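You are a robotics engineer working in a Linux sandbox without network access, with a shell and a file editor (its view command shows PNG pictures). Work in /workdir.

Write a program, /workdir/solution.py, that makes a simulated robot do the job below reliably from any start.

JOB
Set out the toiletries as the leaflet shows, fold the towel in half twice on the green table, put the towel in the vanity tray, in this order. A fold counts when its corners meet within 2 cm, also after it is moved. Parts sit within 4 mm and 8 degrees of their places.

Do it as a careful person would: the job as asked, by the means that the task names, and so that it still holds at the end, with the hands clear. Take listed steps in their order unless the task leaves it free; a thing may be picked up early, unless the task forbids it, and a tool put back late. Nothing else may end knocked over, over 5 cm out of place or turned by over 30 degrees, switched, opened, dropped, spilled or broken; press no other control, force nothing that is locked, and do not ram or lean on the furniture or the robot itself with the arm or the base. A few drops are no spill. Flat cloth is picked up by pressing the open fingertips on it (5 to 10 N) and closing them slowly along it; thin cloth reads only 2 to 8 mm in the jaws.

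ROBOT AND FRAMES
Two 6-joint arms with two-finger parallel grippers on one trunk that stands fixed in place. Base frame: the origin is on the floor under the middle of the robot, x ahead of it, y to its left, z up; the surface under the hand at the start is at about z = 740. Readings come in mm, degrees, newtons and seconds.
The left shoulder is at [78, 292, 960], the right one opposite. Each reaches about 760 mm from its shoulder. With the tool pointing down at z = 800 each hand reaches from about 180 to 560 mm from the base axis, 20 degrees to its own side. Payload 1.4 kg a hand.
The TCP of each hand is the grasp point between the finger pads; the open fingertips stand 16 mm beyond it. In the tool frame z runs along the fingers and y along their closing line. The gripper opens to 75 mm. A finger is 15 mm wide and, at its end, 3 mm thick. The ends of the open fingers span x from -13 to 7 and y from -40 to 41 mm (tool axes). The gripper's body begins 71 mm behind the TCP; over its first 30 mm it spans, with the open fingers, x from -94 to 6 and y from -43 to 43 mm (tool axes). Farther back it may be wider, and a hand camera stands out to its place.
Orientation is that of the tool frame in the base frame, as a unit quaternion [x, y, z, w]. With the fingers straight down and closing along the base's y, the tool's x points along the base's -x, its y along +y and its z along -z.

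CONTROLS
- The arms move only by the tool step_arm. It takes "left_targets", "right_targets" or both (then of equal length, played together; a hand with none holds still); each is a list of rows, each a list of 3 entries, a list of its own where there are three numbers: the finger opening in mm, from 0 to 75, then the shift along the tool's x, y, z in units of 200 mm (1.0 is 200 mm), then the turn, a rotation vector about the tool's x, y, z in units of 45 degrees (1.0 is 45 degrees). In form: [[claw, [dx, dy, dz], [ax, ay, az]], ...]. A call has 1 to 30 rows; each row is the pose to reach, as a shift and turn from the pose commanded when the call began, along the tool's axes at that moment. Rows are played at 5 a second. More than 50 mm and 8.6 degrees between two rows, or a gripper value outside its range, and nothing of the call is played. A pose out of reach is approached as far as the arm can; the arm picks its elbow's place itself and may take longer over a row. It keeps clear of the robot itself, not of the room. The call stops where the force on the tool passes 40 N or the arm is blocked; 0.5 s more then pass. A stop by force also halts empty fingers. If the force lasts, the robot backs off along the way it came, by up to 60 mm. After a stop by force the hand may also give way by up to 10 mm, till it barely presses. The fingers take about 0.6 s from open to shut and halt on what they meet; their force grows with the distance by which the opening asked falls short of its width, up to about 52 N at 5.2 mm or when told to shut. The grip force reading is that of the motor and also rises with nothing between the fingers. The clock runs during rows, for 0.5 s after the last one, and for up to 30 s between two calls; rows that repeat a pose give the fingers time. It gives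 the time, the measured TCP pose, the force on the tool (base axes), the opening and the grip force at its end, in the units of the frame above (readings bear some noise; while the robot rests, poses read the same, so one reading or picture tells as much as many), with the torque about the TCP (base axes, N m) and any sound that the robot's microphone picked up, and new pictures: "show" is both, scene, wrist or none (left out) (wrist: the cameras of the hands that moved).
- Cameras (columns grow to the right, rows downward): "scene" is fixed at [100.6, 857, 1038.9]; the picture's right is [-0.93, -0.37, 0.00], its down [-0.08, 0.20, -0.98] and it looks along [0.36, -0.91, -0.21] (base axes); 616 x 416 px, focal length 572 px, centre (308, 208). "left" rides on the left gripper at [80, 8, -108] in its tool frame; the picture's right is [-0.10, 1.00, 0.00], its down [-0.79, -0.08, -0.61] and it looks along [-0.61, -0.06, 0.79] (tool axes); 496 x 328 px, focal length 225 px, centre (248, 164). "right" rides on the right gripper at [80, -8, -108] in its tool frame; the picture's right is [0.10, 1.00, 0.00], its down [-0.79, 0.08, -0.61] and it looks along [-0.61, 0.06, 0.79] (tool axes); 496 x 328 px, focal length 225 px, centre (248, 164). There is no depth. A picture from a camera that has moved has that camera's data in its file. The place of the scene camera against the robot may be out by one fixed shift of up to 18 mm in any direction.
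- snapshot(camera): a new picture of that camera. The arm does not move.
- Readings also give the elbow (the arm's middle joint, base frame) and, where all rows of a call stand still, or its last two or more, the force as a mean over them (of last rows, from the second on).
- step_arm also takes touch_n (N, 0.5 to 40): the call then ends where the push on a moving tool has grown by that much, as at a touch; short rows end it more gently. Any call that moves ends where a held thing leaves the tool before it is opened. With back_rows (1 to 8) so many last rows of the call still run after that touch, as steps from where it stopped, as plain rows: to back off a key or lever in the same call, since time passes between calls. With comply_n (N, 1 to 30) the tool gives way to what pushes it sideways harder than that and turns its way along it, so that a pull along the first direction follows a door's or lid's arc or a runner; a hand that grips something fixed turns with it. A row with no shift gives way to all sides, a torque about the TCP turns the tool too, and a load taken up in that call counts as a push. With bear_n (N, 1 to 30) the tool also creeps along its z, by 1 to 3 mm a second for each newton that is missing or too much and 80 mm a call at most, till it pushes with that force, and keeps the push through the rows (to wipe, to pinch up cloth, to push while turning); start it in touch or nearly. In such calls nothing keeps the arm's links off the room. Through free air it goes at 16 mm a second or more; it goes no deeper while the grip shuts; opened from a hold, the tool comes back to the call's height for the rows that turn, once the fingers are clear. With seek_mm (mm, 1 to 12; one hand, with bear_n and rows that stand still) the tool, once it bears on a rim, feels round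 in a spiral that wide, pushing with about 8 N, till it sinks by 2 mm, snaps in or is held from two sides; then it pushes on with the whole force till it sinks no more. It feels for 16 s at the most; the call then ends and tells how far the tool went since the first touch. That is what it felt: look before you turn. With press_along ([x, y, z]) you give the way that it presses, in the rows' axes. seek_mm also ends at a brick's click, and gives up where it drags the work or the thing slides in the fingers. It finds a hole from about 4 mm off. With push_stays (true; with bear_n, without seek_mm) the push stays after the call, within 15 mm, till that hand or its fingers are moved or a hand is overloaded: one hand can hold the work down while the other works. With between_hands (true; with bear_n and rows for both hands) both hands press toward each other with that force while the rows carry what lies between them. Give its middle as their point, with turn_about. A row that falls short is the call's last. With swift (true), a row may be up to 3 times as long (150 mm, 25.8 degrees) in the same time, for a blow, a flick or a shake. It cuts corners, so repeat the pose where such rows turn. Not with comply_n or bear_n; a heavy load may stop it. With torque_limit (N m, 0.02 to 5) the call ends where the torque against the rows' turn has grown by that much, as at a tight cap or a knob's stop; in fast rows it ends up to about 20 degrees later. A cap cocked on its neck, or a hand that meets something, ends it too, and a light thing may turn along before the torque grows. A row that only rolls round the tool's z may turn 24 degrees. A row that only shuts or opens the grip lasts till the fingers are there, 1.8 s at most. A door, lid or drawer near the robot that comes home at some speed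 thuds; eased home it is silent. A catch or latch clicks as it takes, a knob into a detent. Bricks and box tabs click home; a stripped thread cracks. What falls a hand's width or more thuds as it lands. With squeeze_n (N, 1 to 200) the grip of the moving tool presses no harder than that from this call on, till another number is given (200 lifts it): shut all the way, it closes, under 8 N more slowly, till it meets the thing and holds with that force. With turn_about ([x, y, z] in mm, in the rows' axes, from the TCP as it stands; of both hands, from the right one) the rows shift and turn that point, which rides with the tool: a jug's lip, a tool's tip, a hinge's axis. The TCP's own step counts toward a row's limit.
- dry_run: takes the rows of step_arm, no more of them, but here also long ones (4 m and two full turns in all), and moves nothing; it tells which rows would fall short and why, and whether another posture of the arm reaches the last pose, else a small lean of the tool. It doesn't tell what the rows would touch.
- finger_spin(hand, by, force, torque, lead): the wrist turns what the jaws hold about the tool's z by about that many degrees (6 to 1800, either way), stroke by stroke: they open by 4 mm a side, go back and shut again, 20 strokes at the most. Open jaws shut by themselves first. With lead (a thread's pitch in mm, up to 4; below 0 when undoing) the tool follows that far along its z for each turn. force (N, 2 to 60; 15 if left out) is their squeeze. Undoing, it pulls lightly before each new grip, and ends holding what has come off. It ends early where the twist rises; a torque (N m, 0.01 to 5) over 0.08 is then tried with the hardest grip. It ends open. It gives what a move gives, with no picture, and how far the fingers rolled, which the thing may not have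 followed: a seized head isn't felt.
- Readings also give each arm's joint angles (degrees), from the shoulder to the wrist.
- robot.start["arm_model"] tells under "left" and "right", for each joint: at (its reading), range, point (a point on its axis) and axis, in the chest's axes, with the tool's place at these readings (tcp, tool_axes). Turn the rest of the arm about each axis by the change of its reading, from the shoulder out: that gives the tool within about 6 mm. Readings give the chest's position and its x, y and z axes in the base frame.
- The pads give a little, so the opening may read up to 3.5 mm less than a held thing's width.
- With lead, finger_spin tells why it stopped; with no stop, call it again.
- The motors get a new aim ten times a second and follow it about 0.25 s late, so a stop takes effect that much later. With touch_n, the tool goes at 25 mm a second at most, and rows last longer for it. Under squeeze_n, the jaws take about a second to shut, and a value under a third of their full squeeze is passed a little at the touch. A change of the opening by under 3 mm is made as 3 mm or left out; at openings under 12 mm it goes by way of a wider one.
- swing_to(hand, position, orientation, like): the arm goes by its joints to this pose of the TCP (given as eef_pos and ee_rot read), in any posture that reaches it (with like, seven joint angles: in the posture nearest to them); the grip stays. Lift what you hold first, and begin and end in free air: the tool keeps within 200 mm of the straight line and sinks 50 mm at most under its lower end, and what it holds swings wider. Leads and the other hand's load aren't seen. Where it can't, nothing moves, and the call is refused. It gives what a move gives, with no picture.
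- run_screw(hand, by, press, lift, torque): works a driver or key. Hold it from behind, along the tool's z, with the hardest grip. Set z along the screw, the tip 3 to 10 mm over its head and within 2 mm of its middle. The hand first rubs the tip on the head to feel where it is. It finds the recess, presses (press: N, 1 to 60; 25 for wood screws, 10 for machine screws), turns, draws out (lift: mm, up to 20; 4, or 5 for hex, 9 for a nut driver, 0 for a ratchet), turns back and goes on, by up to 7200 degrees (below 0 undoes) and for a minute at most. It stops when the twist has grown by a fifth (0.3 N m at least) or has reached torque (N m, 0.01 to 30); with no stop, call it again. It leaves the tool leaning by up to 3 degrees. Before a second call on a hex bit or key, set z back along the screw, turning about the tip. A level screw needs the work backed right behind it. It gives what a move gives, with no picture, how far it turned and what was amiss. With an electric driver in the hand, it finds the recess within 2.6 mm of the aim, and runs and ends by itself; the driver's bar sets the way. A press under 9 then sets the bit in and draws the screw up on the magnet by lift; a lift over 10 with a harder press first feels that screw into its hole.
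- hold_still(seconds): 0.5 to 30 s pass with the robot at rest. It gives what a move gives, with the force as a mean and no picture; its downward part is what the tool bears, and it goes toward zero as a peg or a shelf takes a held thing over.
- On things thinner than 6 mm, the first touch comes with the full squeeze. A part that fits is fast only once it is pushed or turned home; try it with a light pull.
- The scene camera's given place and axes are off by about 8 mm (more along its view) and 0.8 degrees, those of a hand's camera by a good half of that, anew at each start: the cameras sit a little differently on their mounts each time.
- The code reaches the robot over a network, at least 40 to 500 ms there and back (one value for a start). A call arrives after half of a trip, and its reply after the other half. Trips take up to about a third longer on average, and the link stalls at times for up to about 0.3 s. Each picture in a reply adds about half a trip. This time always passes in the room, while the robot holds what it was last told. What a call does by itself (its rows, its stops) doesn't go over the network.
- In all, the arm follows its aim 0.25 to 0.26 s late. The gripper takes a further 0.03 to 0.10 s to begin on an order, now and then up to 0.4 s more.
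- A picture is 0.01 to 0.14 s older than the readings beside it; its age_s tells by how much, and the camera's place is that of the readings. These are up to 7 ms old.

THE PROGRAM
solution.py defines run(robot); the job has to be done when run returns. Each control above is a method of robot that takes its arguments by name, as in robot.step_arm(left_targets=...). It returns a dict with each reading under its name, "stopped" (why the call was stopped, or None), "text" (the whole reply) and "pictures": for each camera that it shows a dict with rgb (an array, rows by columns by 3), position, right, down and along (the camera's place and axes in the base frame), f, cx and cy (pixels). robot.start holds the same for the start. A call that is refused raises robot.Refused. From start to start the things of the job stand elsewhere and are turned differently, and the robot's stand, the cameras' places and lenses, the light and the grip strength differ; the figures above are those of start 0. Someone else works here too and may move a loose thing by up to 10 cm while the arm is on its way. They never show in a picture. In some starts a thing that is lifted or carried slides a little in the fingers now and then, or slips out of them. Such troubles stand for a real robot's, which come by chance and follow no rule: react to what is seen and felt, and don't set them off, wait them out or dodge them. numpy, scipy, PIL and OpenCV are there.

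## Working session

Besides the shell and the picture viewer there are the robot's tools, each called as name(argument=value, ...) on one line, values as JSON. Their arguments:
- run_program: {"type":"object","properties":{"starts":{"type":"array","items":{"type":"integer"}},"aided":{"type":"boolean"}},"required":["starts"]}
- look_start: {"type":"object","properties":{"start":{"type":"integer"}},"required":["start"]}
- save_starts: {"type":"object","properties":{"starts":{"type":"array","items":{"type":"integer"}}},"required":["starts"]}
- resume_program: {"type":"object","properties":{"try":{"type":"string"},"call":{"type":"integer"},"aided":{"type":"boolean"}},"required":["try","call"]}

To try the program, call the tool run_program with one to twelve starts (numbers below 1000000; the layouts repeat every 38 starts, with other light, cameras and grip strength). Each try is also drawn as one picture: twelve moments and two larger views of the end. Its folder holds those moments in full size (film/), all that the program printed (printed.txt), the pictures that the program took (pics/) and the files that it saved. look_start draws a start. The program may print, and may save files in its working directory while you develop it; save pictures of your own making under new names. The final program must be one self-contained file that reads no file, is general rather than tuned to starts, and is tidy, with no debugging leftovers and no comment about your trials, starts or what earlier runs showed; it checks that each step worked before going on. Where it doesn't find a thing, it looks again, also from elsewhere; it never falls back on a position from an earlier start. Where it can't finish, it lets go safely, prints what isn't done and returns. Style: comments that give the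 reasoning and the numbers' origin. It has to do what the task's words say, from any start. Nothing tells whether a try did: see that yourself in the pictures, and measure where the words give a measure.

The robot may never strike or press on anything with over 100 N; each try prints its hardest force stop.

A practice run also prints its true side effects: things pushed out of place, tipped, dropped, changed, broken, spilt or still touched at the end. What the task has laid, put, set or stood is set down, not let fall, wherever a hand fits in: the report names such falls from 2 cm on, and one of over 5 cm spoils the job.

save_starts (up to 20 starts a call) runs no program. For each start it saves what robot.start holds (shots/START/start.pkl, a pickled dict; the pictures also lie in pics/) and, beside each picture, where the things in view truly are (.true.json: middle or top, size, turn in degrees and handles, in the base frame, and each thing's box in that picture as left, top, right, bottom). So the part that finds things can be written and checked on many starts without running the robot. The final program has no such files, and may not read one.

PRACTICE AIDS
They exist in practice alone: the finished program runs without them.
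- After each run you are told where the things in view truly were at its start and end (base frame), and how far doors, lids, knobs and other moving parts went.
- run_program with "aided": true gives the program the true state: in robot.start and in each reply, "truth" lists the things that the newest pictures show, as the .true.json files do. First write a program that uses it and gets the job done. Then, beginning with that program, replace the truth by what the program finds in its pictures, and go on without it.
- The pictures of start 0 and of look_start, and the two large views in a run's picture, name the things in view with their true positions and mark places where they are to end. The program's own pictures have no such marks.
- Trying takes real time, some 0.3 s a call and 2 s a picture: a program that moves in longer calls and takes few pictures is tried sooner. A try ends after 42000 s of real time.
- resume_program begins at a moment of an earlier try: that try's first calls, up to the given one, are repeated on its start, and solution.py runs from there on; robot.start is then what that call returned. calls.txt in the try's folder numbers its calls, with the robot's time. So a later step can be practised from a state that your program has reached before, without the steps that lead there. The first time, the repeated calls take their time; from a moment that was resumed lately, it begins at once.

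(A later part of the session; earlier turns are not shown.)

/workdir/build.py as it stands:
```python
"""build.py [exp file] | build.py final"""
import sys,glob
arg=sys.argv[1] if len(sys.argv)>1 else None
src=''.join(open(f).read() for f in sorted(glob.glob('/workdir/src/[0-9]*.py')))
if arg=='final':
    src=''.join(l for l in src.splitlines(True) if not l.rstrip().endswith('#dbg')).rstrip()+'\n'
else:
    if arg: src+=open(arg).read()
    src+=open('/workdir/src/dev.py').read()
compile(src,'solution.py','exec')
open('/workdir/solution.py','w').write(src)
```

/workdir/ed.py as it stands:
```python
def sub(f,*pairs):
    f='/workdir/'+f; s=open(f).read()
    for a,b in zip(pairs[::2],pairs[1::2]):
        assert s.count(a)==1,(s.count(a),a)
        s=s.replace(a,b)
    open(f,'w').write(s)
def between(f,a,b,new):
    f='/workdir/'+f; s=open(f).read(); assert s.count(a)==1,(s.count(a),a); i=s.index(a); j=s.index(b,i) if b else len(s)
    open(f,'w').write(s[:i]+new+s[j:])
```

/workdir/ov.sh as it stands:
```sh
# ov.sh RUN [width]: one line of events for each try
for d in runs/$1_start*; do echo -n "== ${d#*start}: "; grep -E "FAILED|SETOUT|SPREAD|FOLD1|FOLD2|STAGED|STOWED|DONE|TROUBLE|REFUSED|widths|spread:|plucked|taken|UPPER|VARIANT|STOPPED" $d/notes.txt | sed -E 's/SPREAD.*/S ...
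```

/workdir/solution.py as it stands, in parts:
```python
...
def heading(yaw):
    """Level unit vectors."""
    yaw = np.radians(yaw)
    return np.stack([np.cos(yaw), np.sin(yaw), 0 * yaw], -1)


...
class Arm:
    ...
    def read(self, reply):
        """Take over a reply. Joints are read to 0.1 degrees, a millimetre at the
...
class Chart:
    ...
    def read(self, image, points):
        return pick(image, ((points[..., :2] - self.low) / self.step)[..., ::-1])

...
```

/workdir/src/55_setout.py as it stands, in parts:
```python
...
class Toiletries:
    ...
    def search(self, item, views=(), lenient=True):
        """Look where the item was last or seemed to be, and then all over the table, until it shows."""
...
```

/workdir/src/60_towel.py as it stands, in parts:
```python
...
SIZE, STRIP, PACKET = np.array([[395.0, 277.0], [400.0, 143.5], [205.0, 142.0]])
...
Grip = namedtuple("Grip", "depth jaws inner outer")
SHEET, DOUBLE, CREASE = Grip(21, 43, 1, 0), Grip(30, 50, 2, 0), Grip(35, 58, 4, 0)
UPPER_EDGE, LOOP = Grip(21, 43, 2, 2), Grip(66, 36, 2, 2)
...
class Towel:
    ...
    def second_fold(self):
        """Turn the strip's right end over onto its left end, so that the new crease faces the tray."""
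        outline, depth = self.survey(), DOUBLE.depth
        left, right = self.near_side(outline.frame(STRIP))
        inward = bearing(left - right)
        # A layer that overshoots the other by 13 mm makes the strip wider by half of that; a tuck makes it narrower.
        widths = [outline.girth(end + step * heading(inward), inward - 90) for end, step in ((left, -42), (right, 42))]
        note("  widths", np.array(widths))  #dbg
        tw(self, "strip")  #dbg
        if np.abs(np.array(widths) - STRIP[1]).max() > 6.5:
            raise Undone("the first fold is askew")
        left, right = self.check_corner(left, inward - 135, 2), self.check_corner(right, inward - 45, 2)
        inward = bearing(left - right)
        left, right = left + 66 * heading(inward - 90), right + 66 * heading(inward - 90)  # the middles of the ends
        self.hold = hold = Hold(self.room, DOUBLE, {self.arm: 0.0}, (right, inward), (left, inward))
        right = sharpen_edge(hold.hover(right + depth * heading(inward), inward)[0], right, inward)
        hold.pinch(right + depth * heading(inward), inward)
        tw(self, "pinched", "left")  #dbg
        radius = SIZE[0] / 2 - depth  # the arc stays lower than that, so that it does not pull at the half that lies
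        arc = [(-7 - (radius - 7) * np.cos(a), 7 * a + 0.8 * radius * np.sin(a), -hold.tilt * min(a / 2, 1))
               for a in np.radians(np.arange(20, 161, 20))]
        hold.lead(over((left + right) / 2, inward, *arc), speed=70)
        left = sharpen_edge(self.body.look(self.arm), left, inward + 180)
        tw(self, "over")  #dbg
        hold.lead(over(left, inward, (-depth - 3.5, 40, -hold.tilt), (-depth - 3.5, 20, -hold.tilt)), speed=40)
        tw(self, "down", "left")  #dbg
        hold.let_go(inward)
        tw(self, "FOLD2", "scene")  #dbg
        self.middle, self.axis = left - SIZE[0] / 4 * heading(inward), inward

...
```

resume_program(try="049_start168", call=618, aided=true)

```text
start 168: the program ran to its end; ended at 1038 s after 36 calls; force stops 0; side effects: none; picture: runs/063_start168/film.png
truly, at the start (base frame, mm): lotion bottle middle [335.0, 105.0, 779.0], turned 105.0 degrees; mouthwash bottle middle [391.0, 128.0, 779.0], turned -112.0 degrees; bath gel bottle middle [267.0, -137.0, 779.0], turned -45.0 degrees; dental kit middle [266.0, -340.0, 785.0], turned 44.0 degrees; wrapped soap middle [391.0, -355.0, 750.0], turned -179.0 degrees; towel middle [445.0, 325.0, 762.0], its own corners [[455.0, 360.0, 743.0], [507.0, 245.0, 744.0], [432.0, 222.0, 775.0], [371.0, 429.0, 743.0]], 28% lying open; green table top [580.0, 120.0, 740.0], turned -90.0 degrees; vanity tray top [470.0, -141.0, 746.0], turned -90.0 degrees; vanity tray middle [470.0, -175.0, 752.0], turned -90.0 degrees
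truly, at the end (base frame, mm): lotion bottle middle [579.0, -278.0, 787.0], turned 52.0 degrees; mouthwash bottle middle [530.0, -279.0, 787.0], turned -165.0 degrees; bath gel bottle middle [479.0, -279.0, 787.0], turned -82.0 degrees; dental kit middle [431.0, -278.0, 793.0], turned 90.0 degrees; wrapped soap middle [370.0, -279.0, 768.0], turned -122.0 degrees; towel middle [364.0, 340.0, 752.0], its own corners [[307.0, 428.0, 743.0], [307.0, 439.0, 763.0], [310.0, 449.0, 753.0], [308.0, 436.0, 748.0]], 27% lying open; green table top [580.0, 120.0, 740.0], turned -90.0 degrees; vanity tray top [470.0, -141.0, 746.0], turned -90.0 degrees; vanity tray middle [470.0, -175.0, 752.0], turned -90.0 degrees
[644]   pinch left [ 3.89  1.58 -1.96] gap 4.40 [ 3.  -3.7  4.3] pitch 0 felt -0.14
[645] pinched [[-5,193,3],[7,-195,14],[0,-185,22],[-4,199,6]] tips [[39,-169,5]] D [6, 13]
[651] down [[-6,194,3],[18,-40,44],[9,3,39],[1,7,4]] tips [[39,177,27]] D [49]
[654] FOLD2 [[-5,193,3],[-1,11,20],[1,21,10],[0,8,5]]   D [21]
```

```bash
cd /workdir && cat an13.py | head -50; cat an8.py | head -30
```

```text
"""second fold: what predicts the result"""
import re,sys,glob,numpy as np
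np.set_printoptions(precision=1,suppress=True,linewidth=180)
R=[];N=[]
for r in sys.argv[1:]:
  for d in sorted(glob.glob(f'runs/{r}_start*')):
    S={}
    for l in open(d+'/notes.txt'):
        m=re.match(r'\[\d+\] (FOLD1|pinched|down|FOLD2) (\[\[\S+)(?: tips (\S+))?',l)
        g=re.search(r'pinch left .* gap (\S+)',l)
        if g: gap=float(g[1])
        g=re.search(r'\] site \[(.*?)\] (\S+)',l)
        if g: site=np.r_[np.array(g[1].split(),float)[:2],float(g[2])]
        if m:
            S[m[1]]=np.array(eval(m[2]),float); S[m[1]+'t']=np.array(eval(m[3]),float)[0] if m[3] else None
            if m[1]=='FOLD2':
                P=S['FOLD1']; L=sorted(np.flatnonzero(P[:,1]>0),key=lambda i:P[i,2]); mate={0:1,1:0,2:3,3:2}; o=[L[0],L[1],mate[L[1]],mate[L[0]]]
                Q=S['FOLD2'].copy(); Q[1:]+=Q[0]; Q=Q[o]; P=P[o]
                if np.abs(Q-Q[0]).max()>50: continue
                N.append(d[5:]); R.append(np.r_[(P[1]-P[0])[:2],(P[2]-P[3])[:2],(S['pinchedt']-P[3])[:2],S['downt']-np.r_[Q[0,:2],0],gap,(P[3]-P[0])[0],(Q[2]-Q[0])[:2],(Q[3]-Q[0])[:2],site])
R=np.array(R)
if len(R)<14:
    for n,r in zip(N,R): print(n,r.round().astype(int))
names='Lx Ly Rx Ry px py dx dy dz gap skew ix iy tx ty sx sy syaw'.split()
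print(names); print(R.mean(0)); print(R.std(0))
C=np.corrcoef(R.T)
np.set_printoptions(precision=2)
for k in range(11,15): print(names[k],' '.join('%s %.2f'%(n,c) for n,c in zip(names,C[k]) if .35<abs(c)<1))
x=R[:,6]-R[:,4]; y=R[:,5]+R[:,7]
print('pred x',x.std(),'res top',(R[:,13]-x).std(),'inner',(R[:,11]-x-R[:,2]).std(),'pred y',y.std(),'res top',(R[:,14]-y).std(),'inner',(R[:,12]-y+R[:,3]).std())
"""layer offsets (across, along) against the bottom layer at FOLD1, FOLD2, STAGED, STOWED; layers 2,3,4 from below"""
import sys,re,glob,numpy as np
np.set_printoptions(linewidth=200,suppress=True,precision=1)
rows=[]
for run in sys.argv[1:]:
  for d in sorted(glob.glob(f'runs/{run}_start*')):
    last={}
    for l in open(d+'/notes.txt'):
        m=re.match(r'\[\d+\] (FOLD1|FOLD2|STAGED|STOWED) .*?(\[\[.*\]\])',l)
        if m:
            if m[1]=='FOLD1': last={}
            last[m[1]]=np.array(eval(m[2]),float)
        if m and m[1]=='STOWED' and len(last)==4:
            P=last['FOLD1']; L=sorted(np.flatnonzero(P[:,1]>0),key=lambda i:P[i,2]); 
            # partner along the long side
            mate={0:1,1:0,2:3,3:2}; order=[L[0],L[1],mate[L[1]],mate[L[0]]]
            f1=np.r_[(P[order[1]]-P[order[0]])[:2],(P[order[2]]-P[order[3]])[:2]]
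            Q=last['FOLD2'].copy(); Q[0]=0; Q=(Q[order]-Q[order[0]])[:,:2]
            S=np.r_[[[0,0,0]],last['STOWED']]; S=(S[order]-S[order[0]]); S=np.c_[-S[:,1],S[:,0]]
            D=lambda X:np.linalg.norm(X[:,None]-X,axis=-1).max()
            if D(Q)<50:
                rows.append(np.r_[f1,Q[1:].ravel(),D(Q),S[1:].ravel(),D(S)]); print(d[5:].ljust(12),f1.astype(int),Q[1:].ravel().astype(int),int(D(Q)),S[1:].ravel().astype(int),int(D(S)))
R=np.array(rows); print(R.mean(0)); print(R.std(0))
```

```bash
cd /workdir && cat > an15.py <<'E'
import re,sys,glob,numpy as np
np.set_printoptions(precision=2,suppress=True,linewidth=180)
R=[];N=[]
for r in sys.argv[1:]:
  for d in sorted(glob.glob(f'runs/{r}_start*')):
    S={}
    for l in open(d+'/notes.txt'):
        m=re.match(r'\[\d+\] (FOLD1|pinched|down|FOLD2) (\[\[\S+)(?: tips (\S+))?',l)
        g=re.search(r'pinch left \[(.*?)\] gap (\S+) \[(.*?)\] pitch (\S+) felt (\S+)',l)
        if g: pin=np.r_[np.array(g[1].split(),float),float(g[2]),float(g[4]),float(g[5])]
        g=re.search(r'led left \[(.*?)\] .* gap (\S+)',l)
        if g: led=np.r_[np.array(g[1].split(),float),float(g[2])]
        if m:
            S[m[1]]=np.array(eval(m[2]),float); S[m[1]+'t']=np.array(eval(m[3]),float)[0] if m[3] else None
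            if m[1]=='FOLD2' and 'FOLD1' in S:
                P=S['FOLD1']; L=sorted(np.flatnonzero(P[:,1]>0),key=lambda i:P[i,2]); mate={0:1,1:0,2:3,3:2}; o=[L[0],L[1],mate[L[1]],mate[L[0]]]
                Q=S['FOLD2'].copy(); Q[1:]+=Q[0]; Q=Q[o]; P=P[o]
                if np.abs(Q-Q[0]).max()>50: continue
                N.append(d[5:]); R.append(np.r_[pin,led,(S['pinchedt']-P[3])[1],(S['downt'][:2]-Q[1,:2])[1],(P[2]-P[3])[:2],(P[1]-P[0])[:2],(P[3]-P[0])[:2],int(r),(Q[3]-Q[1])[1],(Q[2]-Q[0])[1],(Q[3]-Q[0])[0]])
R=np.array(R)
names='pa pc pz gap pitch felt la lc lz gap2 py dy Rx Ry Lx Ly skew len run t-a third across'.split()
for r in set(R[:,18]): R[R[:,18]==r,19:]-=R[R[:,18]==r,19:].mean(0)
print(len(R)); print(dict(zip(names,zip(R.mean(0).round(1).tolist(),R.std(0).round(1).tolist()))))
C=np.corrcoef(R.T)
for k in range(19,22): print(names[k],' '.join('%s %.2f'%(n,c) for n,c in zip(names,C[k]) if .25<abs(c)<1))
for cols in ([0],[0,6],[0,3],[10],[10,11],[0,6,3]):
    X=np.c_[R[:,cols],np.ones(len(R))]
    for k in (19,20):
        w=np.linalg.lstsq(X,R[:,k],rcond=None)[0]; print([names[c] for c in cols],names[k],w,(R[:,k]-X@w).std().round(1),end=' | ')
    print()
E
python3 an15.py 045 046 047 048 049; python3 an8.py 047 048 049 | tail -2
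```

```text
59
{'pa': (-0.1, 3.6), 'pc': (0.4, 2.0), 'pz': (-1.3, 1.4), 'gap': (4.7, 0.7), 'pitch': (1.4, 3.2), 'felt': (-0.4, 0.9), 'la': (0.9, 1.1), 'lc': (-0.5, 1.2), 'lz': (0.4, 1.5), 'gap2': (4.3, 0.2), 'py': (30.8, 4.0), 'dy': (-24.7, 3.6), 'Rx': (-1.8, 3.6), 'Ry': (11.6, 2.6), 'Lx': (1.4, 2.1), 'Ly': (6.0, 2.2), 'skew': (4.1, 10.6), 'len': (-394.0, 1.8), 'run': (47.1, 1.4), 't-a': (0.0, 3.8), 'third': (-0.0, 3.9), 'across': (-0.0, 3.9)}
t-a gap -0.31 pitch -0.48 felt -0.25 lc -0.45 lz 0.48 gap2 -0.43 Ry 0.26 third 0.54 across 0.45
third lc -0.37 lz 0.32 Ry -0.26 Ly 0.25 skew -0.35 t-a 0.54 third 1.00
across pitch -0.47 gap2 -0.33 t-a 0.45 across 1.00
['pa'] t-a [0.24 0.01] 3.7 | ['pa'] third [0.18 0.01] 3.8 | 
['pa', 'la'] t-a [ 0.23  0.13 -0.11] 3.7 | ['pa', 'la'] third [ 0.12  0.75 -0.67] 3.8 | 
['pa', 'gap'] t-a [ 0.19 -1.58  7.49] 3.6 | ['pa', 'gap'] third [ 0.17 -0.42  1.98] 3.8 | 
['py'] t-a [ 0.09 -2.63] 3.8 | ['py'] third [-0.05  1.66] 3.9 | 
['py', 'dy'] t-a [ 0.07  0.05 -0.8 ] 3.8 | ['py', 'dy'] third [ 0.02 -0.23 -6.31] 3.8 | 
['pa', 'la', 'gap'] t-a [ 0.18  0.13 -1.58  7.37] 3.6 | ['pa', 'la', 'gap'] third [ 0.11  0.74 -0.41  1.26] 3.7 | 
[ 0.9  6.3 -1.8 11.2  0.3  6.1 -0.2 12.4 -1.5  0.7 15.3  1.5  3.1  2.9  8.9 -0.8 -2.4 13.7]
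[1.9 2.2 3.4 2.4 2.1 2.  5.3 4.6 4.  5.2 3.9 1.7 2.6 5.2 4.  4.  5.6 4. ]
```

```bash
cd /workdir && for r in 047 048 049; do python3 an8.py $r; done
```

```text
047_start139 [ 1  6 -2 11] [ 0  5  0  8  0 -2] 10 [ 3  0  7  4  3 -6] 10
047_start141 [1 6 1 8] [ 2  6  9 12  4  1] 15 [ 1  3  8  8  4 -2] 11
047_start142 [-2  1 -3  7] [-2  3  0  7 -1 -7] 14 [-2  0  3  5  0 -7] 12
047_start143 [ 1  6 -3  8] [ 1  6  3  9  0 -4] 13 [  3   1   9   7   4 -12] 19
047_start144 [-1  5 -5  9] [-2  5 -4  7  0 -5] 12 [ 0  2  1  4 -2 -5] 9
047_start145 [-1  8 -1  9] [ 0  7  1  6 -2 -7] 14 [-1  3  4  3 -2 -9] 13
047_start146 [ 2  8  1 11] [ 1  8  1 12 -5  4] 12 [ 2  4  4  9 -2 -2] 12
047_start147 [ 1  5 -3 11] [ 0  4 -5  7 -1 -1] 8 [ 4  0  2  4  3 -7] 11
047_start148 [-1  3 10  9] [-2  2 19 13  6 -6] 23 [ -1   0  20   7   0 -11] 26
047_start149 [ 0  6 -6 12] [-2  6  0 12  2 -1] 13 [ 1  1  6  7  5 -7] 14
047_start165 [ 0  6 -2 11] [-2  7 -6  6 -9 -6] 14 [ 2  4  2  5 -2 -6] 11
047_start171 [-1  5 -3 15] [-1  4 -3 12  6  1] 14 [1 4 2 9 5 1] 9
[ 0.   5.4 -1.3 10.1 -0.6  5.2  1.2  9.2  0.  -2.8 13.8  1.1  1.8  5.7  6.   1.3 -6.1 13.5]
[1.2 1.8 3.9 2.1 1.4 1.7 6.6 2.6 4.1 3.5 3.5 1.8 1.6 5.  2.  2.8 3.6 4.8]
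048_start152 [ 2  8  2 16] [ 0  8 -4 14 -7  8] 14 [ 1  4 -2  7 -8 -2] 10
048_start153 [ 0  4 -1 10] [-1  4 -1 15 -4  2] 15 [ 0  0  1 10 -2 -2] 12
048_start154 [3 7 5 9] [ 3  6 -3  7 -3 -7] 14 [ 5  2  3  4  2 -7] 11
048_start156 [ 1  3 -3 12] [-2  4  1 17  1  5] 17 [ 0 -1  6  9  3 -2] 11
048_start157 [-2  7 -8 13] [-2  7 -2 10 -1 -2] 12 [-1  4  1  6  0 -5] 11
048_start158 [ 1  4 -4  8] [ 2  5  3 21 -8 -2] 25 [ 2  1  4 14 -8 -5] 22
048_start160 [ 4  5 -2 13] [ 1  7 -8  9  0  2] 12 [ 1  5 -5  8 -3  0] 9
048_start163 [ 1  7 -3  7] [ 1  7 -1 20 -4  5] 20 [ 2  2  1 14 -4  1] 14
048_start164 [ 2  7 -2 11] [ 1  7  1 16 -4  4] 16 [ 3  5  6 14 -1  2] 15
048_start186 [ 4  8  2 13] [ 1  9  2 15 -5  3] 15 [ 2  8  3 13 -3  4] 13
048_start203 [-1  6  5 10] [-3  6  0 12 -3  1] 12 [ 0  2  5  9  0 -2] 12
048_start209 [ 3  4 -4 14] [ 2  3 -6  9  1  4] 10 [ 3  4 -4  9  0  5] 9
[ 1.5  5.8 -1.1 11.3  0.2  6.1 -1.5 13.8 -3.1  1.9 15.4  1.5  3.   1.6  9.8 -2.  -1.1 12.8]
[1.8 1.7 3.7 2.5 1.8 1.7 3.1 4.3 2.8 3.8 3.9 1.6 2.4 3.5 3.2 3.3 3.5 3.3]
049_start167 [ 1  9 -3 11] [ 2  8  3 10 -6 -7] 19 [ 1  4  6  7 -4 -9] 18
049_start168 [ 1  6 -3 12] [ 1  6  9 20  3  4] 21 [ 3  3 13 15  5  1] 19
049_start169 [-1  8 -1 14] [-1  8 -3 17 -3  6] 17 [ 0  5 -2 11 -4  0] 11
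049_start170 [ 4  9  1 15] [ 4  8  4 16 -1  8] 16 [ 4  6  4 14 -2  4] 14
049_start172 [-1  8 -3 10] [-1  8  4 19  1  6] 19 [ 1  4  7 13  3  0] 14
049_start173 [ 3  8 -4 13] [  4   6  -9   9 -10  -6] 18 [  3   2  -8   6 -14  -9] 20
049_start174 [ 3  6 -5 10] [ 3  5 -1 18  0  4] 18 [ 4  2  2 13  1  0] 13
049_start175 [-4  2 -1 11] [-4  3 -8  6 -6 -6] 12 [-1  0 -2  1 -4 -8] 9
049_start176 [ 2  6 -3 14] [ 1  5 -4 10 -2  2] 10 [ 2  6 -4 10 -3  2] 10
049_start177 [ 4  9 -5 15] [ 4  9 -5 12  5 10] 13 [ 4 11 -5 14 -1 13] 14
049_start178 [ 0 12 -3 13] [-1 12  4 22  3 12] 22 [ 0  9  4 18  3 11] 18
049_start179 [ 3  8 -4 10] [ 3  7  1 12  0  2] 12 [ 3  3  4  8  0 -4] 12
[ 1.2  7.6 -2.8 12.3  1.2  7.1 -0.4 14.2 -1.3  2.9 16.8  2.   4.6  1.6 10.8 -1.7  0.1 14.9]
[2.3 2.3 1.7 1.8 2.5 2.2 5.3 4.8 4.2 6.  3.8 1.7 3.  5.7 4.5 4.7 6.8 3.6]
```

```bash
cd /workdir && cat rp.py | head -60; ls runs/060_start167 runs/060_start167/film | head -40
```

```text
"""offline helpers: load the sources and replay a logged try"""
import glob,pickle,sys,numpy as np,cv2
from PIL import Image
np.set_printoptions(linewidth=200,suppress=True,precision=2)
for _f in sorted(glob.glob('/workdir/src/[0-9]*.py')): exec(compile(open(_f).read(),_f,'exec'))
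if 'run' not in globals(): run=None
exec(open('/workdir/src/dev.py').read())
NOTES=_NOTES
class End(BaseException): pass
def unpack(r):
    return dict(r,pictures={k:dict(v,rgb=cv2.imdecode(v['rgb'],1)) for k,v in r['pictures'].items()})
import functools
@functools.lru_cache(1)
def load(d): return pickle.load(open(glob.glob(f'/workdir/runs/{d}/log.pkl')[0],'rb'))
class Replay:
    class Refused(Exception): pass
    def __init__(s,d,stop=None): s.L=load(d); s.i=0; s.start=unpack(s.L[0][2]); s.stop=stop or len(s.L)
    def __getattr__(s,n):
        def f(**k):
            s.i+=1
            if s.i>=min(len(s.L),s.stop+1) or s.L[s.i][0]!=n: raise End(f'{s.i} {n}')
            r=s.L[s.i][2]
            if isinstance(r,str): raise s.Refused(r)
            return unpack(r)
        return f
def sheet(ims,out='v/a.png',cols=4,scale=1):
    ims=[cv2.resize(np.ascontiguousarray(i),None,fx=scale,fy=scale,interpolation=cv2.INTER_CUBIC if scale>1 else cv2.INTER_AREA) for i in ims]
    h=max(i.shape[0] for i in ims);w=max(i.shape[1] for i in ims)
    M=np.zeros((h*-(-len(ims)//cols),w*min(cols,len(ims)),3),np.uint8)
    for k,i in enumerate(ims): M[k//cols*h:k//cols*h+i.shape[0],k%cols*w:k%cols*w+i.shape[1]]=i
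    Image.fromarray(M).save('/workdir/'+out)
def label(im,t):
    im=np.ascontiguousarray(im).copy(); cv2.putText(im,str(t),(4,14),0,0.5,(255,255,0)); return im
def pics(d,lo=0,hi=10**9,cam=None):
    return [label(p['rgb'],f'{i} {c}') for i,(n,k,r) in enumerate(load(d)) if lo<=i<=hi and not isinstance(r,str) for c,p in unpack(r)['pictures'].items() if cam in(None,c)]
def views_of(d,lo=0,hi=10**9,cam=None):
    """{call: View} rebuilt from the state snapshots"""
    snaps,objs=pickle.load(open(f'/workdir/runs/{d}/state.pkl','rb')); out={}
    for i,(n,k,r) in enumerate(load(d)):
        if not lo<=i<=hi or isinstance(r,str) or i not in snaps: continue
        for c,p in unpack(r)['pictures'].items():
            if c=='scene' or cam not in(None,c): continue
            a=Arm.__new__(Arm); a.__dict__.update(snaps[i-1 if i-1 in snaps else i][c=='right']); a.errors=snaps[max(snaps)][c=='right']['errors']; out[i]=View(a,p); out[i].raw=p['rgb']
    return out
def tray_of(d):
    t=Tray(0,0,0); t.__dict__.update(pickle.load(open(f'/workdir/runs/{d}/state.pkl','rb'))[1]['tray'][1]); return t
def truth_at(d,call):
    _T.clear()
    for n,k,r in load(d)[:call+1]:
        if not isinstance(r,str): _keep(dict(r,pictures={}))
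def room_of(d):
    room=Room.__new__(Room); room.__dict__.update(pickle.load(open(f'/workdir/runs/{d}/state.pkl','rb'))[1]['room'][1]); room.tray=tray_of(d); room.chart=Chart([-400, -850], [1300, 1300], 5.0); room.things={}
    snaps=pickle.load(open(f'/workdir/runs/{d}/state.pkl','rb'))[0]
    body=Body.__new__(Body); body.arms=[]
    for s in snaps[max(snaps)]:
        a=Arm.__new__(Arm); a.__dict__.update(s); body.arms.append(a)
    body.left,body.right=body.arms; room.body=body
    return room
def crops(d,lo,hi=10**9,cols=5,scale=1,box=(60,330,150,450)):
    out=[]
runs/060_start167:
calls.txt
film
film.png
log.pkl
notes.txt
pics
printed.txt
shot0356.png
solution.py
state.pkl

runs/060_start167/film:
00_510s.png
01_510s.png
02_539s.png
03_539s.png
04_539s.png
05_567s.png
06_567s.png
07_571s.png
08_571s.png
09_571s.png
10_571s.png
11_571s.png
```

```bash
cd /workdir && python3 - <<'E'
from ed import *
import re
p='src/60_towel.py'; s=open(p).read()
s=s.replace("Grip(30, 50, 2, 0)","Grip(28, 48, 2, 0)")
s=s.replace("left, right = left + 66 * heading(inward - 90), right + 66 * heading(inward - 90)  # the middles of the ends",
"left, right = np.array([left, right]) + STRIP[1] / 3 * heading(inward - 90)  # the creased side is stiff and follows")
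s=s.replace("(-depth - 3.5, 40, -hold.tilt), (-depth - 3.5, 20, -hold.tilt)","(-depth - 4.5, 40, -hold.tilt), (-depth - 4.5, 20, -hold.tilt)")
open(p,'w').write(s)
E
python3 build.py && grep -n "STRIP\[1\] / 3\|depth - 4.5\|Grip(28" solution.py | cut -c1-120
```

```text
1540:SHEET, DOUBLE, CREASE = Grip(21, 43, 1, 0), Grip(28, 48, 2, 0), Grip(35, 58, 4, 0)
2161:        left, right = np.array([left, right]) + STRIP[1] / 3 * heading(inward - 90)  # the creased side is stiff an
2172:        hold.lead(over(left, inward, (-depth - 4.5, 40, -hold.tilt), (-depth - 4.5, 20, -hold.tilt)), speed=40)
```

run_program(starts=[231,235,237,238,242,256,257,258,259,260,261,263], aided=true)

```text
start 231: the program ran to its end; ended at 720 s after 463 calls; force stops 0; side effects: none; picture: runs/064_start231/film.png
truly, at the start (base frame, mm): lotion bottle middle [403.0, 119.0, 779.0], turned -58.0 degrees; mouthwash bottle middle [442.0, -349.0, 779.0], turned -98.0 degrees; bath gel bottle middle [524.0, 89.0, 779.0], turned -15.0 degrees; dental kit middle [383.0, -205.0, 785.0], turned 98.0 degrees; wrapped soap middle [372.0, -386.0, 750.0], turned 74.0 degrees; towel middle [537.0, 314.0, 761.0], its own corners [[525.0, 342.0, 743.0], [629.0, 270.0, 743.0], [586.0, 215.0, 754.0], [420.0, 358.0, 743.0]], 29% lying open; green table top [680.0, 120.0, 740.0], turned -90.0 degrees; vanity tray top [570.0, -141.0, 746.0], turned -90.0 degrees; vanity tray middle [570.0, -175.0, 752.0], turned -90.0 degrees
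truly, at the end (base frame, mm): lotion bottle middle [680.0, -277.0, 787.0], turned -113.0 degrees; mouthwash bottle middle [630.0, -277.0, 787.0], turned -86.0 degrees; bath gel bottle middle [581.0, -278.0, 787.0], turned -60.0 degrees; dental kit middle [531.0, -279.0, 793.0], turned 91.0 degrees; wrapped soap middle [470.0, -279.0, 768.0], turned 94.0 degrees; towel middle [530.0, -137.0, 759.0], its own corners [[468.0, -44.0, 760.0], [468.0, -49.0, 777.0], [474.0, -38.0, 776.0], [472.0, -40.0, 768.0]], 26% lying open; green table top [680.0, 120.0, 740.0], turned -90.0 degrees; vanity tray top [570.0, -141.0, 746.0], turned -90.0 degrees; vanity tray middle [570.0, -175.0, 752.0], turned -90.0 degrees

start 235: the program ran to its end; ended at 1150 s after 604 calls; force stops 0; side effects: none; picture: runs/064_start235/film.png
truly, at the start (base frame, mm): lotion bottle middle [452.0, 135.0, 779.0], turned -22.0 degrees; mouthwash bottle middle [364.0, -148.0, 779.0], turned 84.0 degrees; bath gel bottle middle [369.0, -233.0, 779.0], turned 98.0 degrees; dental kit middle [385.0, -371.0, 785.0], turned 83.0 degrees; wrapped soap middle [443.0, 44.0, 750.0], turned -172.0 degrees; towel middle [533.0, 317.0, 760.0], its own corners [[525.0, 355.0, 743.0], [621.0, 281.0, 744.0], [591.0, 218.0, 752.0], [421.0, 371.0, 743.0]], 32% lying open; green table top [680.0, 120.0, 740.0], turned -90.0 degrees; vanity tray top [570.0, -141.0, 746.0], turned -90.0 degrees; vanity tray middle [570.0, -175.0, 752.0], turned -90.0 degrees
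truly, at the end (base frame, mm): lotion bottle middle [680.0, -278.0, 787.0], turned -74.0 degrees; mouthwash bottle middle [631.0, -279.0, 787.0], turned 53.0 degrees; bath gel bottle middle [580.0, -279.0, 787.0], turned 81.0 degrees; dental kit middle [531.0, -279.0, 793.0], turned 90.0 degrees; wrapped soap middle [471.0, -279.0, 768.0], turned 142.0 degrees; towel middle [532.0, -140.0, 759.0], its own corners [[470.0, -45.0, 749.0], [475.0, -51.0, 778.0], [469.0, -41.0, 774.0], [473.0, -44.0, 765.0]], 26% lying open; green table top [680.0, 120.0, 740.0], turned -90.0 degrees; vanity tray top [570.0, -141.0, 746.0], turned -90.0 degrees; vanity tray middle [570.0, -175.0, 752.0], turned -90.0 degrees

start 237: the program ran to its end; ended at 838 s after 472 calls; force stops 0; side effects: none; picture: runs/064_start237/film.png
truly, at the start (base frame, mm): lotion bottle middle [239.0, -109.0, 779.0], turned 94.0 degrees; mouthwash bottle middle [379.0, 67.0, 779.0], turned 176.0 degrees; bath gel bottle middle [258.0, 101.0, 779.0], turned -32.0 degrees; dental kit middle [236.0, -182.0, 785.0], turned 63.0 degrees; wrapped soap middle [343.0, -515.0, 750.0], turned -89.0 degrees; towel middle [398.0, 163.0, 763.0], its own corners [[398.0, 198.0, 743.0], [476.0, 95.0, 743.0], [415.0, 68.0, 784.0], [299.0, 239.0, 743.0]], 28% lying open; green table top [530.0, 70.0, 740.0], turned -90.0 degrees; vanity tray top [420.0, -191.0, 746.0], turned -90.0 degrees; vanity tray middle [420.0, -225.0, 752.0], turned -90.0 degrees; leaflet middle [706.0, -175.0, 873.0], turned -86.0 degrees
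truly, at the end (base frame, mm): lotion bottle middle [531.0, -328.0, 787.0], turned 64.0 degrees; mouthwash bottle middle [481.0, -329.0, 787.0], turned 128.0 degrees; bath gel bottle middle [429.0, -329.0, 787.0], turned -92.0 degrees; dental kit middle [380.0, -329.0, 793.0], turned 90.0 degrees; wrapped soap middle [321.0, -329.0, 768.0], turned -35.0 degrees; towel middle [386.0, -195.0, 759.0], its own corners [[328.0, -97.0, 749.0], [330.0, -103.0, 777.0], [335.0, -92.0, 767.0], [331.0, -95.0, 759.0]], 26% lying open; green table top [530.0, 70.0, 740.0], turned -90.0 degrees; vanity tray top [420.0, -191.0, 746.0], turned -90.0 degrees; vanity tray middle [420.0, -225.0, 752.0], turned -90.0 degrees

start 238: the program ran to its end; ended at 820 s after 432 calls; force stops 0; side effects: none; picture: runs/064_start238/film.png
truly, at the start (base frame, mm): lotion bottle middle [420.0, 73.0, 779.0], turned 79.0 degrees; mouthwash bottle middle [453.0, -490.0, 779.0], turned 81.0 degrees; bath gel bottle middle [371.0, -204.0, 779.0], turned -110.0 degrees; dental kit middle [534.0, -460.0, 785.0], turned -132.0 degrees; wrapped soap middle [370.0, -373.0, 750.0], turned -84.0 degrees; towel middle [490.0, 242.0, 761.0], its own corners [[485.0, 281.0, 743.0], [577.0, 193.0, 743.0], [535.0, 138.0, 770.0], [385.0, 306.0, 743.0]], 31% lying open; green table top [680.0, 70.0, 740.0], turned -90.0 degrees; vanity tray top [570.0, -191.0, 746.0], turned -90.0 degrees
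truly, at the end (base frame, mm): lotion bottle middle [680.0, -328.0, 787.0], turned 30.0 degrees; mouthwash bottle middle [630.0, -328.0, 787.0], turned 108.0 degrees; bath gel bottle middle [580.0, -328.0, 787.0], turned -126.0 degrees; dental kit middle [531.0, -329.0, 793.0], turned -91.0 degrees; wrapped soap middle [469.0, -329.0, 768.0], turned -70.0 degrees; towel middle [528.0, -190.0, 759.0], its own corners [[458.0, -106.0, 749.0], [457.0, -104.0, 773.0], [459.0, -94.0, 767.0], [461.0, -99.0, 755.0]], 25% lying open; green table top [680.0, 70.0, 740.0], turned -90.0 degrees; vanity tray top [570.0, -191.0, 746.0], turned -90.0 degrees; vanity tray middle [570.0, -225.0, 752.0], turned -90.0 degrees

start 242: the program ran to its end; ended at 804 s after 530 calls; force stops 0; side effects: none; picture: runs/064_start242/film.png
truly, at the start (base frame, mm): lotion bottle middle [405.0, 69.0, 779.0], turned -114.0 degrees; mouthwash bottle middle [339.0, -371.0, 779.0], turned -129.0 degrees; bath gel bottle middle [312.0, -265.0, 779.0], turned 114.0 degrees; dental kit middle [335.0, -155.0, 785.0], turned -96.0 degrees; wrapped soap middle [453.0, -19.0, 750.0], turned 155.0 degrees; towel middle [496.0, 232.0, 763.0], its own corners [[497.0, 270.0, 743.0], [568.0, 167.0, 744.0], [500.0, 126.0, 768.0], [399.0, 317.0, 743.0]], 28% lying open; green table top [630.0, 70.0, 740.0], turned -90.0 degrees; vanity tray top [520.0, -191.0, 746.0], turned -90.0 degrees; vanity tray middle [520.0, -225.0, 752.0], turned -90.0 degrees
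truly, at the end (base frame, mm): lotion bottle middle [629.0, -328.0, 787.0], turned -156.0 degrees; mouthwash bottle middle [581.0, -327.0, 787.0], turned -102.0 degrees; bath gel bottle middle [531.0, -329.0, 787.0], turned 90.0 degrees; dental kit middle [481.0, -329.0, 793.0], turned -90.0 degrees; wrapped soap middle [419.0, -329.0, 768.0], turned 114.0 degrees; towel middle [477.0, -195.0, 759.0], its own corners [[411.0, -106.0, 749.0], [411.0, -106.0, 771.0], [411.0, -94.0, 764.0], [414.0, -101.0, 756.0]], 25% lying open; green table top [630.0, 70.0, 740.0], turned -90.0 degrees; vanity tray top [520.0, -191.0, 746.0], turned -90.0 degrees; vanity tray middle [520.0, -225.0, 752.0], turned -90.0 degrees

start 256: the program ran to its end; ended at 867 s after 517 calls; force stops 0; side effects: none; picture: runs/064_start256/film.png
truly, at the start (base frame, mm): lotion bottle middle [278.0, -42.0, 779.0], turned 67.0 degrees; mouthwash bottle middle [453.0, 66.0, 779.0], turned -37.0 degrees; bath gel bottle middle [244.0, 29.0, 779.0], turned -114.0 degrees; dental kit middle [283.0, -209.0, 785.0], turned -164.0 degrees; wrapped soap middle [370.0, -370.0, 750.0], turned -49.0 degrees; towel middle [380.0, 237.0, 763.0], its own corners [[365.0, 267.0, 743.0], [469.0, 214.0, 744.0], [427.0, 146.0, 771.0], [261.0, 271.0, 743.0]], 28% lying open; green table top [580.0, 120.0, 740.0], turned -90.0 degrees; vanity tray top [470.0, -141.0, 746.0], turned -90.0 degrees; vanity tray middle [470.0, -175.0, 752.0], turned -90.0 degrees
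truly, at the end (base frame, mm): lotion bottle middle [580.0, -279.0, 787.0], turned -7.0 degrees; mouthwash bottle middle [530.0, -278.0, 787.0], turned -80.0 degrees; bath gel bottle middle [481.0, -279.0, 787.0], turned -147.0 degrees; dental kit middle [431.0, -279.0, 793.0], turned 90.0 degrees; wrapped soap middle [369.0, -278.0, 768.0], turned -37.0 degrees; towel middle [429.0, -142.0, 759.0], its own corners [[366.0, -51.0, 749.0], [356.0, -55.0, 771.0], [362.0, -43.0, 766.0], [367.0, -46.0, 757.0]], 27% lying open; green table top [580.0, 120.0, 740.0], turned -90.0 degrees; vanity tray top [470.0, -141.0, 746.0], turned -90.0 degrees; vanity tray middle [470.0, -175.0, 752.0], turned -90.0 degrees

start 257: the program ran to its end; ended at 872 s after 508 calls; force stops 0; side effects: none; picture: runs/064_start257/film.png
truly, at the start (base frame, mm): lotion bottle middle [370.0, 47.0, 779.0], turned 150.0 degrees; mouthwash bottle middle [390.0, -257.0, 779.0], turned 131.0 degrees; bath gel bottle middle [385.0, -203.0, 779.0], turned 78.0 degrees; dental kit middle [461.0, -386.0, 785.0], turned -49.0 degrees; wrapped soap middle [557.0, -380.0, 750.0], turned -123.0 degrees; towel middle [537.0, 222.0, 762.0], its own corners [[537.0, 257.0, 743.0], [613.0, 154.0, 743.0], [539.0, 118.0, 769.0], [440.0, 296.0, 743.0]], 29% lying open; green table top [680.0, 120.0, 740.0], turned -90.0 degrees; vanity tray top [570.0, -141.0, 746.0], turned -90.0 degrees; vanity tray middle [570.0, -175.0, 752.0], turned -90.0 degrees
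truly, at the end (base frame, mm): lotion bottle middle [679.0, -278.0, 787.0], turned 107.0 degrees; mouthwash bottle middle [630.0, -278.0, 787.0], turned 79.0 degrees; bath gel bottle middle [580.0, -279.0, 787.0], turned 55.0 degrees; dental kit middle [529.0, -279.0, 793.0], turned -90.0 degrees; wrapped soap middle [470.0, -278.0, 768.0], turned -112.0 degrees; towel middle [523.0, -150.0, 759.0], its own corners [[453.0, -61.0, 749.0], [450.0, -67.0, 772.0], [455.0, -54.0, 760.0], [453.0, -59.0, 755.0]], 26% lying open; green table top [680.0, 120.0, 740.0], turned -90.0 degrees; vanity tray top [570.0, -141.0, 746.0], turned -90.0 degrees; vanity tray middle [570.0, -175.0, 752.0], turned -90.0 degrees

start 258: the program ran to its end; ended at 812 s after 460 calls; force stops 0; side effects: none; picture: runs/064_start258/film.png
truly, at the start (base frame, mm): lotion bottle middle [351.0, -329.0, 779.0], turned -90.0 degrees; mouthwash bottle middle [340.0, -242.0, 779.0], turned -90.0 degrees; bath gel bottle middle [340.0, -62.0, 779.0], turned -22.0 degrees; dental kit middle [351.0, -494.0, 785.0], turned -139.0 degrees; wrapped soap middle [293.0, -316.0, 750.0], turned 176.0 degrees; towel middle [494.0, 85.0, 762.0], its own corners [[490.0, 121.0, 743.0], [570.0, 25.0, 744.0], [504.0, -17.0, 777.0], [389.0, 160.0, 743.0]], 28% lying open; green table top [630.0, 20.0, 740.0], turned -90.0 degrees; vanity tray top [520.0, -241.0, 746.0], turned -90.0 degrees; vanity tray middle [520.0, -275.0, 752.0], turned -90.0 degrees
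truly, at the end (base frame, mm): lotion bottle middle [629.0, -378.0, 787.0], turned -63.0 degrees; mouthwash bottle middle [579.0, -378.0, 787.0], turned -143.0 degrees; bath gel bottle middle [531.0, -378.0, 787.0], turned -56.0 degrees; dental kit middle [481.0, -378.0, 793.0], turned -90.0 degrees; wrapped soap middle [420.0, -379.0, 768.0], turned -125.0 degrees; towel middle [485.0, -245.0, 759.0], its own corners [[426.0, -149.0, 751.0], [425.0, -151.0, 771.0], [427.0, -143.0, 767.0], [429.0, -144.0, 758.0]], 26% lying open; green table top [630.0, 20.0, 740.0], turned -90.0 degrees; vanity tray top [520.0, -241.0, 746.0], turned -90.0 degrees; vanity tray middle [520.0, -275.0, 752.0], turned -90.0 degrees

start 259: the program ran to its end; ended at 807 s after 483 calls; force stops 0; side effects: none; picture: runs/064_start259/film.png
truly, at the start (base frame, mm): lotion bottle middle [517.0, 27.0, 779.0], turned -21.0 degrees; mouthwash bottle middle [542.0, -401.0, 779.0], turned 62.0 degrees; bath gel bottle middle [430.0, 26.0, 779.0], turned -117.0 degrees; dental kit middle [383.0, -159.0, 785.0], turned 17.0 degrees; wrapped soap middle [356.0, -293.0, 750.0], turned 91.0 degrees; towel middle [517.0, 338.0, 760.0], its own corners [[536.0, 377.0, 743.0], [560.0, 254.0, 744.0], [473.0, 218.0, 743.0], [468.0, 454.0, 743.0]], 32% lying open; green table top [680.0, 120.0, 740.0], turned -90.0 degrees; vanity tray top [570.0, -141.0, 746.0], turned -90.0 degrees; vanity tray middle [570.0, -175.0, 752.0], turned -90.0 degrees
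truly, at the end (base frame, mm): lotion bottle middle [679.0, -279.0, 787.0], turned -51.0 degrees; mouthwash bottle middle [629.0, -278.0, 787.0], turned 72.0 degrees; bath gel bottle middle [579.0, -278.0, 787.0], turned -164.0 degrees; dental kit middle [531.0, -279.0, 793.0], turned -89.0 degrees; wrapped soap middle [469.0, -279.0, 768.0], turned 87.0 degrees; towel middle [530.0, -145.0, 759.0], its own corners [[463.0, -52.0, 749.0], [461.0, -58.0, 772.0], [466.0, -46.0, 760.0], [465.0, -49.0, 754.0]], 27% lying open; green table top [680.0, 120.0, 740.0], turned -90.0 degrees; vanity tray top [570.0, -141.0, 746.0], turned -90.0 degrees; vanity tray middle [570.0, -175.0, 752.0], turned -90.0 degrees

start 260: the program ran to its end; ended at 710 s after 454 calls; force stops 0; side effects: none; picture: runs/064_start260/film.png
truly, at the start (base frame, mm): lotion bottle middle [414.0, 105.0, 779.0], turned -99.0 degrees; mouthwash bottle middle [497.0, 107.0, 779.0], turned 103.0 degrees; bath gel bottle middle [378.0, -181.0, 779.0], turned -125.0 degrees; dental kit middle [395.0, -283.0, 785.0], turned -49.0 degrees; wrapped soap middle [396.0, -374.0, 750.0], turned -94.0 degrees; towel middle [540.0, 283.0, 760.0], its own corners [[559.0, 322.0, 743.0], [590.0, 206.0, 744.0], [498.0, 155.0, 743.0], [482.0, 408.0, 743.0]], 34% lying open; green table top [680.0, 120.0, 740.0], turned -90.0 degrees; vanity tray top [570.0, -141.0, 746.0], turned -90.0 degrees; vanity tray middle [570.0, -175.0, 752.0], turned -90.0 degrees
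truly, at the end (base frame, mm): lotion bottle middle [679.0, -277.0, 787.0], turned -141.0 degrees; mouthwash bottle middle [630.0, -279.0, 787.0], turned 65.0 degrees; bath gel bottle middle [580.0, -279.0, 787.0], turned -151.0 degrees; dental kit middle [530.0, -278.0, 793.0], turned -90.0 degrees; wrapped soap middle [470.0, -279.0, 768.0], turned -82.0 degrees; towel middle [528.0, -140.0, 759.0], its own corners [[461.0, -49.0, 749.0], [460.0, -54.0, 774.0], [464.0, -41.0, 767.0], [463.0, -46.0, 758.0]], 25% lying open; green table top [680.0, 120.0, 740.0], turned -90.0 degrees; vanity tray top [570.0, -141.0, 746.0], turned -90.0 degrees; vanity tray middle [570.0, -175.0, 752.0], turned -90.0 degrees

start 261: the program ran to its end; ended at 783 s after 455 calls; force stops 0; side effects: none; picture: runs/064_start261/film.png
truly, at the start (base frame, mm): lotion bottle middle [295.0, -3.0, 779.0], turned -53.0 degrees; mouthwash bottle middle [284.0, -90.0, 779.0], turned 28.0 degrees; bath gel bottle middle [320.0, 138.0, 779.0], turned 10.0 degrees; dental kit middle [434.0, 41.0, 785.0], turned 151.0 degrees; wrapped soap middle [359.0, -408.0, 750.0], turned 85.0 degrees; towel middle [373.0, 310.0, 760.0], its own corners [[378.0, 341.0, 743.0], [365.0, 189.0, 743.0], [362.0, 202.0, 755.0], [301.0, 406.0, 743.0]], 30% lying open; green table top [580.0, 120.0, 740.0], turned -90.0 degrees; vanity tray top [470.0, -141.0, 746.0], turned -90.0 degrees; vanity tray middle [470.0, -175.0, 752.0], turned -90.0 degrees; leaflet middle [732.0, -59.0, 873.0], turned -88.0 degrees
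truly, at the end (base frame, mm): lotion bottle middle [581.0, -279.0, 787.0], turned -121.0 degrees; mouthwash bottle middle [530.0, -278.0, 787.0], turned -34.0 degrees; bath gel bottle middle [479.0, -278.0, 787.0], turned -51.0 degrees; dental kit middle [430.0, -279.0, 793.0], turned 90.0 degrees; wrapped soap middle [369.0, -279.0, 768.0], turned 102.0 degrees; towel middle [427.0, -143.0, 759.0], its own corners [[357.0, -58.0, 749.0], [352.0, -58.0, 773.0], [352.0, -50.0, 764.0], [358.0, -50.0, 756.0]], 26% lying open; green table top [580.0, 120.0, 740.0], turned -90.0 degrees; vanity tray top [470.0, -141.0, 746.0], turned -90.0 degrees; vanity tray middle [470.0, -175.0, 752.0], turned -90.0 degrees

start 263: the program ran to its end; ended at 894 s after 486 calls; force stops 0; side effects: none; picture: runs/064_start263/film.png
truly, at the start (base frame, mm): lotion bottle middle [468.0, -318.0, 779.0], turned 162.0 degrees; mouthwash bottle middle [342.0, -114.0, 779.0], turned 21.0 degrees; bath gel bottle middle [355.0, 53.0, 779.0], turned -141.0 degrees; dental kit middle [432.0, 57.0, 785.0], turned 46.0 degrees; wrapped soap middle [332.0, -245.0, 750.0], turned -83.0 degrees; towel middle [448.0, 294.0, 761.0], its own corners [[448.0, 334.0, 743.0], [525.0, 232.0, 743.0], [462.0, 184.0, 751.0], [349.0, 374.0, 743.0]], 28% lying open; green table top [630.0, 170.0, 740.0], turned -90.0 degrees; vanity tray top [520.0, -91.0, 746.0], turned -90.0 degrees; vanity tray middle [520.0, -125.0, 752.0], turned -90.0 degrees
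truly, at the end (base frame, mm): lotion bottle middle [630.0, -229.0, 787.0], turned 160.0 degrees; mouthwash bottle middle [581.0, -228.0, 787.0], turned 5.0 degrees; bath gel bottle middle [531.0, -228.0, 787.0], turned -158.0 degrees; dental kit middle [480.0, -229.0, 793.0], turned -90.0 degrees; wrapped soap middle [420.0, -230.0, 768.0], turned -102.0 degrees; towel middle [473.0, -94.0, 759.0], its own corners [[405.0, -8.0, 749.0], [399.0, -9.0, 771.0], [404.0, 5.0, 763.0], [407.0, -1.0, 754.0]], 26% lying open; green table top [630.0, 170.0, 740.0], turned -90.0 degrees; vanity tray top [520.0, -91.0, 746.0], turned -90.0 degrees; vanity tray middle [520.0, -125.0, 752.0], turned -90.0 degrees
```

```bash
cd /workdir; python3 an8.py 064; bash ov.sh 064 170; cp src/60_towel.py exp/towel_v9.txt
```

```text
064_start231 [ 2  5 -5 13] [ 1  6  0 10 -5 -5] 15 [ 4  4  6  6  0 -5] 12
064_start235 [  0   6 -10  12] [ 0  6 -6 10  4 -1] 14 [ 3  1 -1  4  5 -6] 11
064_start237 [ 0  5 -2 15] [-1  6  2  9 -1 -4] 13 [ 3  2  7  6  2 -6] 13
064_start238 [ 2  8  0 15] [ 1  8 -1 17 -2  5] 17 [ 3  7  2 12 -1  2] 12
064_start242 [ 3  6 -5 11] [ 3  6 -3 18 -2  4] 18 [ 3  5  0 12  0  0] 12
064_start256 [ 2  7 -4 12] [ 1  7 -3 14 -9 -2] 17 [  1   5  -4   8 -10  -4] 14
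064_start257 [ 0  7 -1 11] [ 1  6  3 14 -2 -1] 15 [ 0  2  2  7 -3 -6] 13
064_start258 [ 0 10 -5 13] [ 0 10 -4 13  1  5] 13 [ 3  5  1  6 -1 -2] 8
064_start259 [ 3  8 -3  8] [ 2  7  2 12 -2 -2] 14 [ 2  3  3  6 -2 -6] 13
064_start260 [ 2  8 -1 12] [ 2  9  1 16 -2  1] 16 [ 2  3  3  8 -1 -5] 13
064_start261 [ 1  7 -5 19] [ 0  7 -5  9 -4  0] 10 [ 2  8 -4  8 -5  0] 10
064_start263 [ 1  8 -3 10] [ 1  9 -1 19 -6  5] 19 [ 2  7  0 13 -6 -1] 15
[ 1.3  7.1 -3.7 12.6  0.9  7.2 -1.2 13.4 -2.5  0.4 15.5  2.3  4.3  1.2  8.  -1.8 -3.2 12.5]
[1.1 1.4 2.6 2.7 1.  1.4 2.8 3.4 3.2 3.4 2.3 1.  2.1 3.2 2.7 3.7 2.8 1.8]
== 231: [226] SETOUT [303] SPREAD [332] FOLD1 [5, 14] [355] widths [142.2 145.9] [379] FOLD2 [16] [431] STAGED 15 [456] STOWED 12 [463] DONE 
== 235: [221] SETOUT [420] taken [457] SPREAD [485] FOLD1 [6, 16] [499] widths [140.6 149. ] [523] FOLD2 [15] [570] STAGED 14 [597] STOWED 11 [604] DONE 
== 237: [222] SETOUT [332] SPREAD [360] FOLD1 [5, 15] [373] widths [140. 141.] [397] FOLD2 [14] [442] STAGED 13 [465] STOWED 12 [472] DONE 
== 238: [215] SETOUT [288] SPREAD [317] FOLD1 [8, 15] [327] widths [142.7 142.9] [351] FOLD2 [17] [398] STAGED 17 [425] STOWED 12 [432] DONE 
== 242: [226] SETOUT [372] SPREAD [400] FOLD1 [7, 12] [413] widths [141.8 143.2] [437] FOLD2 [18] [497] STAGED 18 [523] STOWED 12 [530] DONE 
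== 256: [216] SETOUT [370] SPREAD [398] FOLD1 [8, 12] [411] widths [140.8 144.9] [435] FOLD2 [17] [484] STAGED 15 [510] STOWED 14 [517] DONE 
== 257: [244] SETOUT [350] SPREAD [378] FOLD1 [7, 11] [392] widths [143.4 143.9] [416] FOLD2 [16] [468] STAGED 15 [501] STOWED 13 [508] DONE 
== 258: [217] SETOUT [305] SPREAD [333] FOLD1 [10, 14] [346] widths [143. 145.] [370] FOLD2 [14] [427] STAGED 13 [453] STOWED 8 [460] DONE 
== 259: [221] SETOUT [321] SPREAD [349] FOLD1 [9, 9] [363] widths [141.8 142.5] [387] FOLD2 [15] [449] STAGED 15 [475] STOWED 13 [483] DONE 
== 260: [227] SETOUT [308] SPREAD [337] FOLD1 [8, 12] [350] widths [143.4 142.6] [374] FOLD2 [16] [420] STAGED 15 [446] STOWED 13 [454] DONE 
== 261: [222] SETOUT [312] SPREAD [340] FOLD1 [7, 19] [353] widths [144.1 146.5] [377] FOLD2 [10] [422] STAGED 9 [448] STOWED 10 [455] DONE 
== 263: [246] SETOUT [337] SPREAD [365] FOLD1 [8, 10] [378] widths [141.8 142.6] [402] FOLD2 [19] [452] STAGED 18 [479] STOWED 14 [486] DONE 
```

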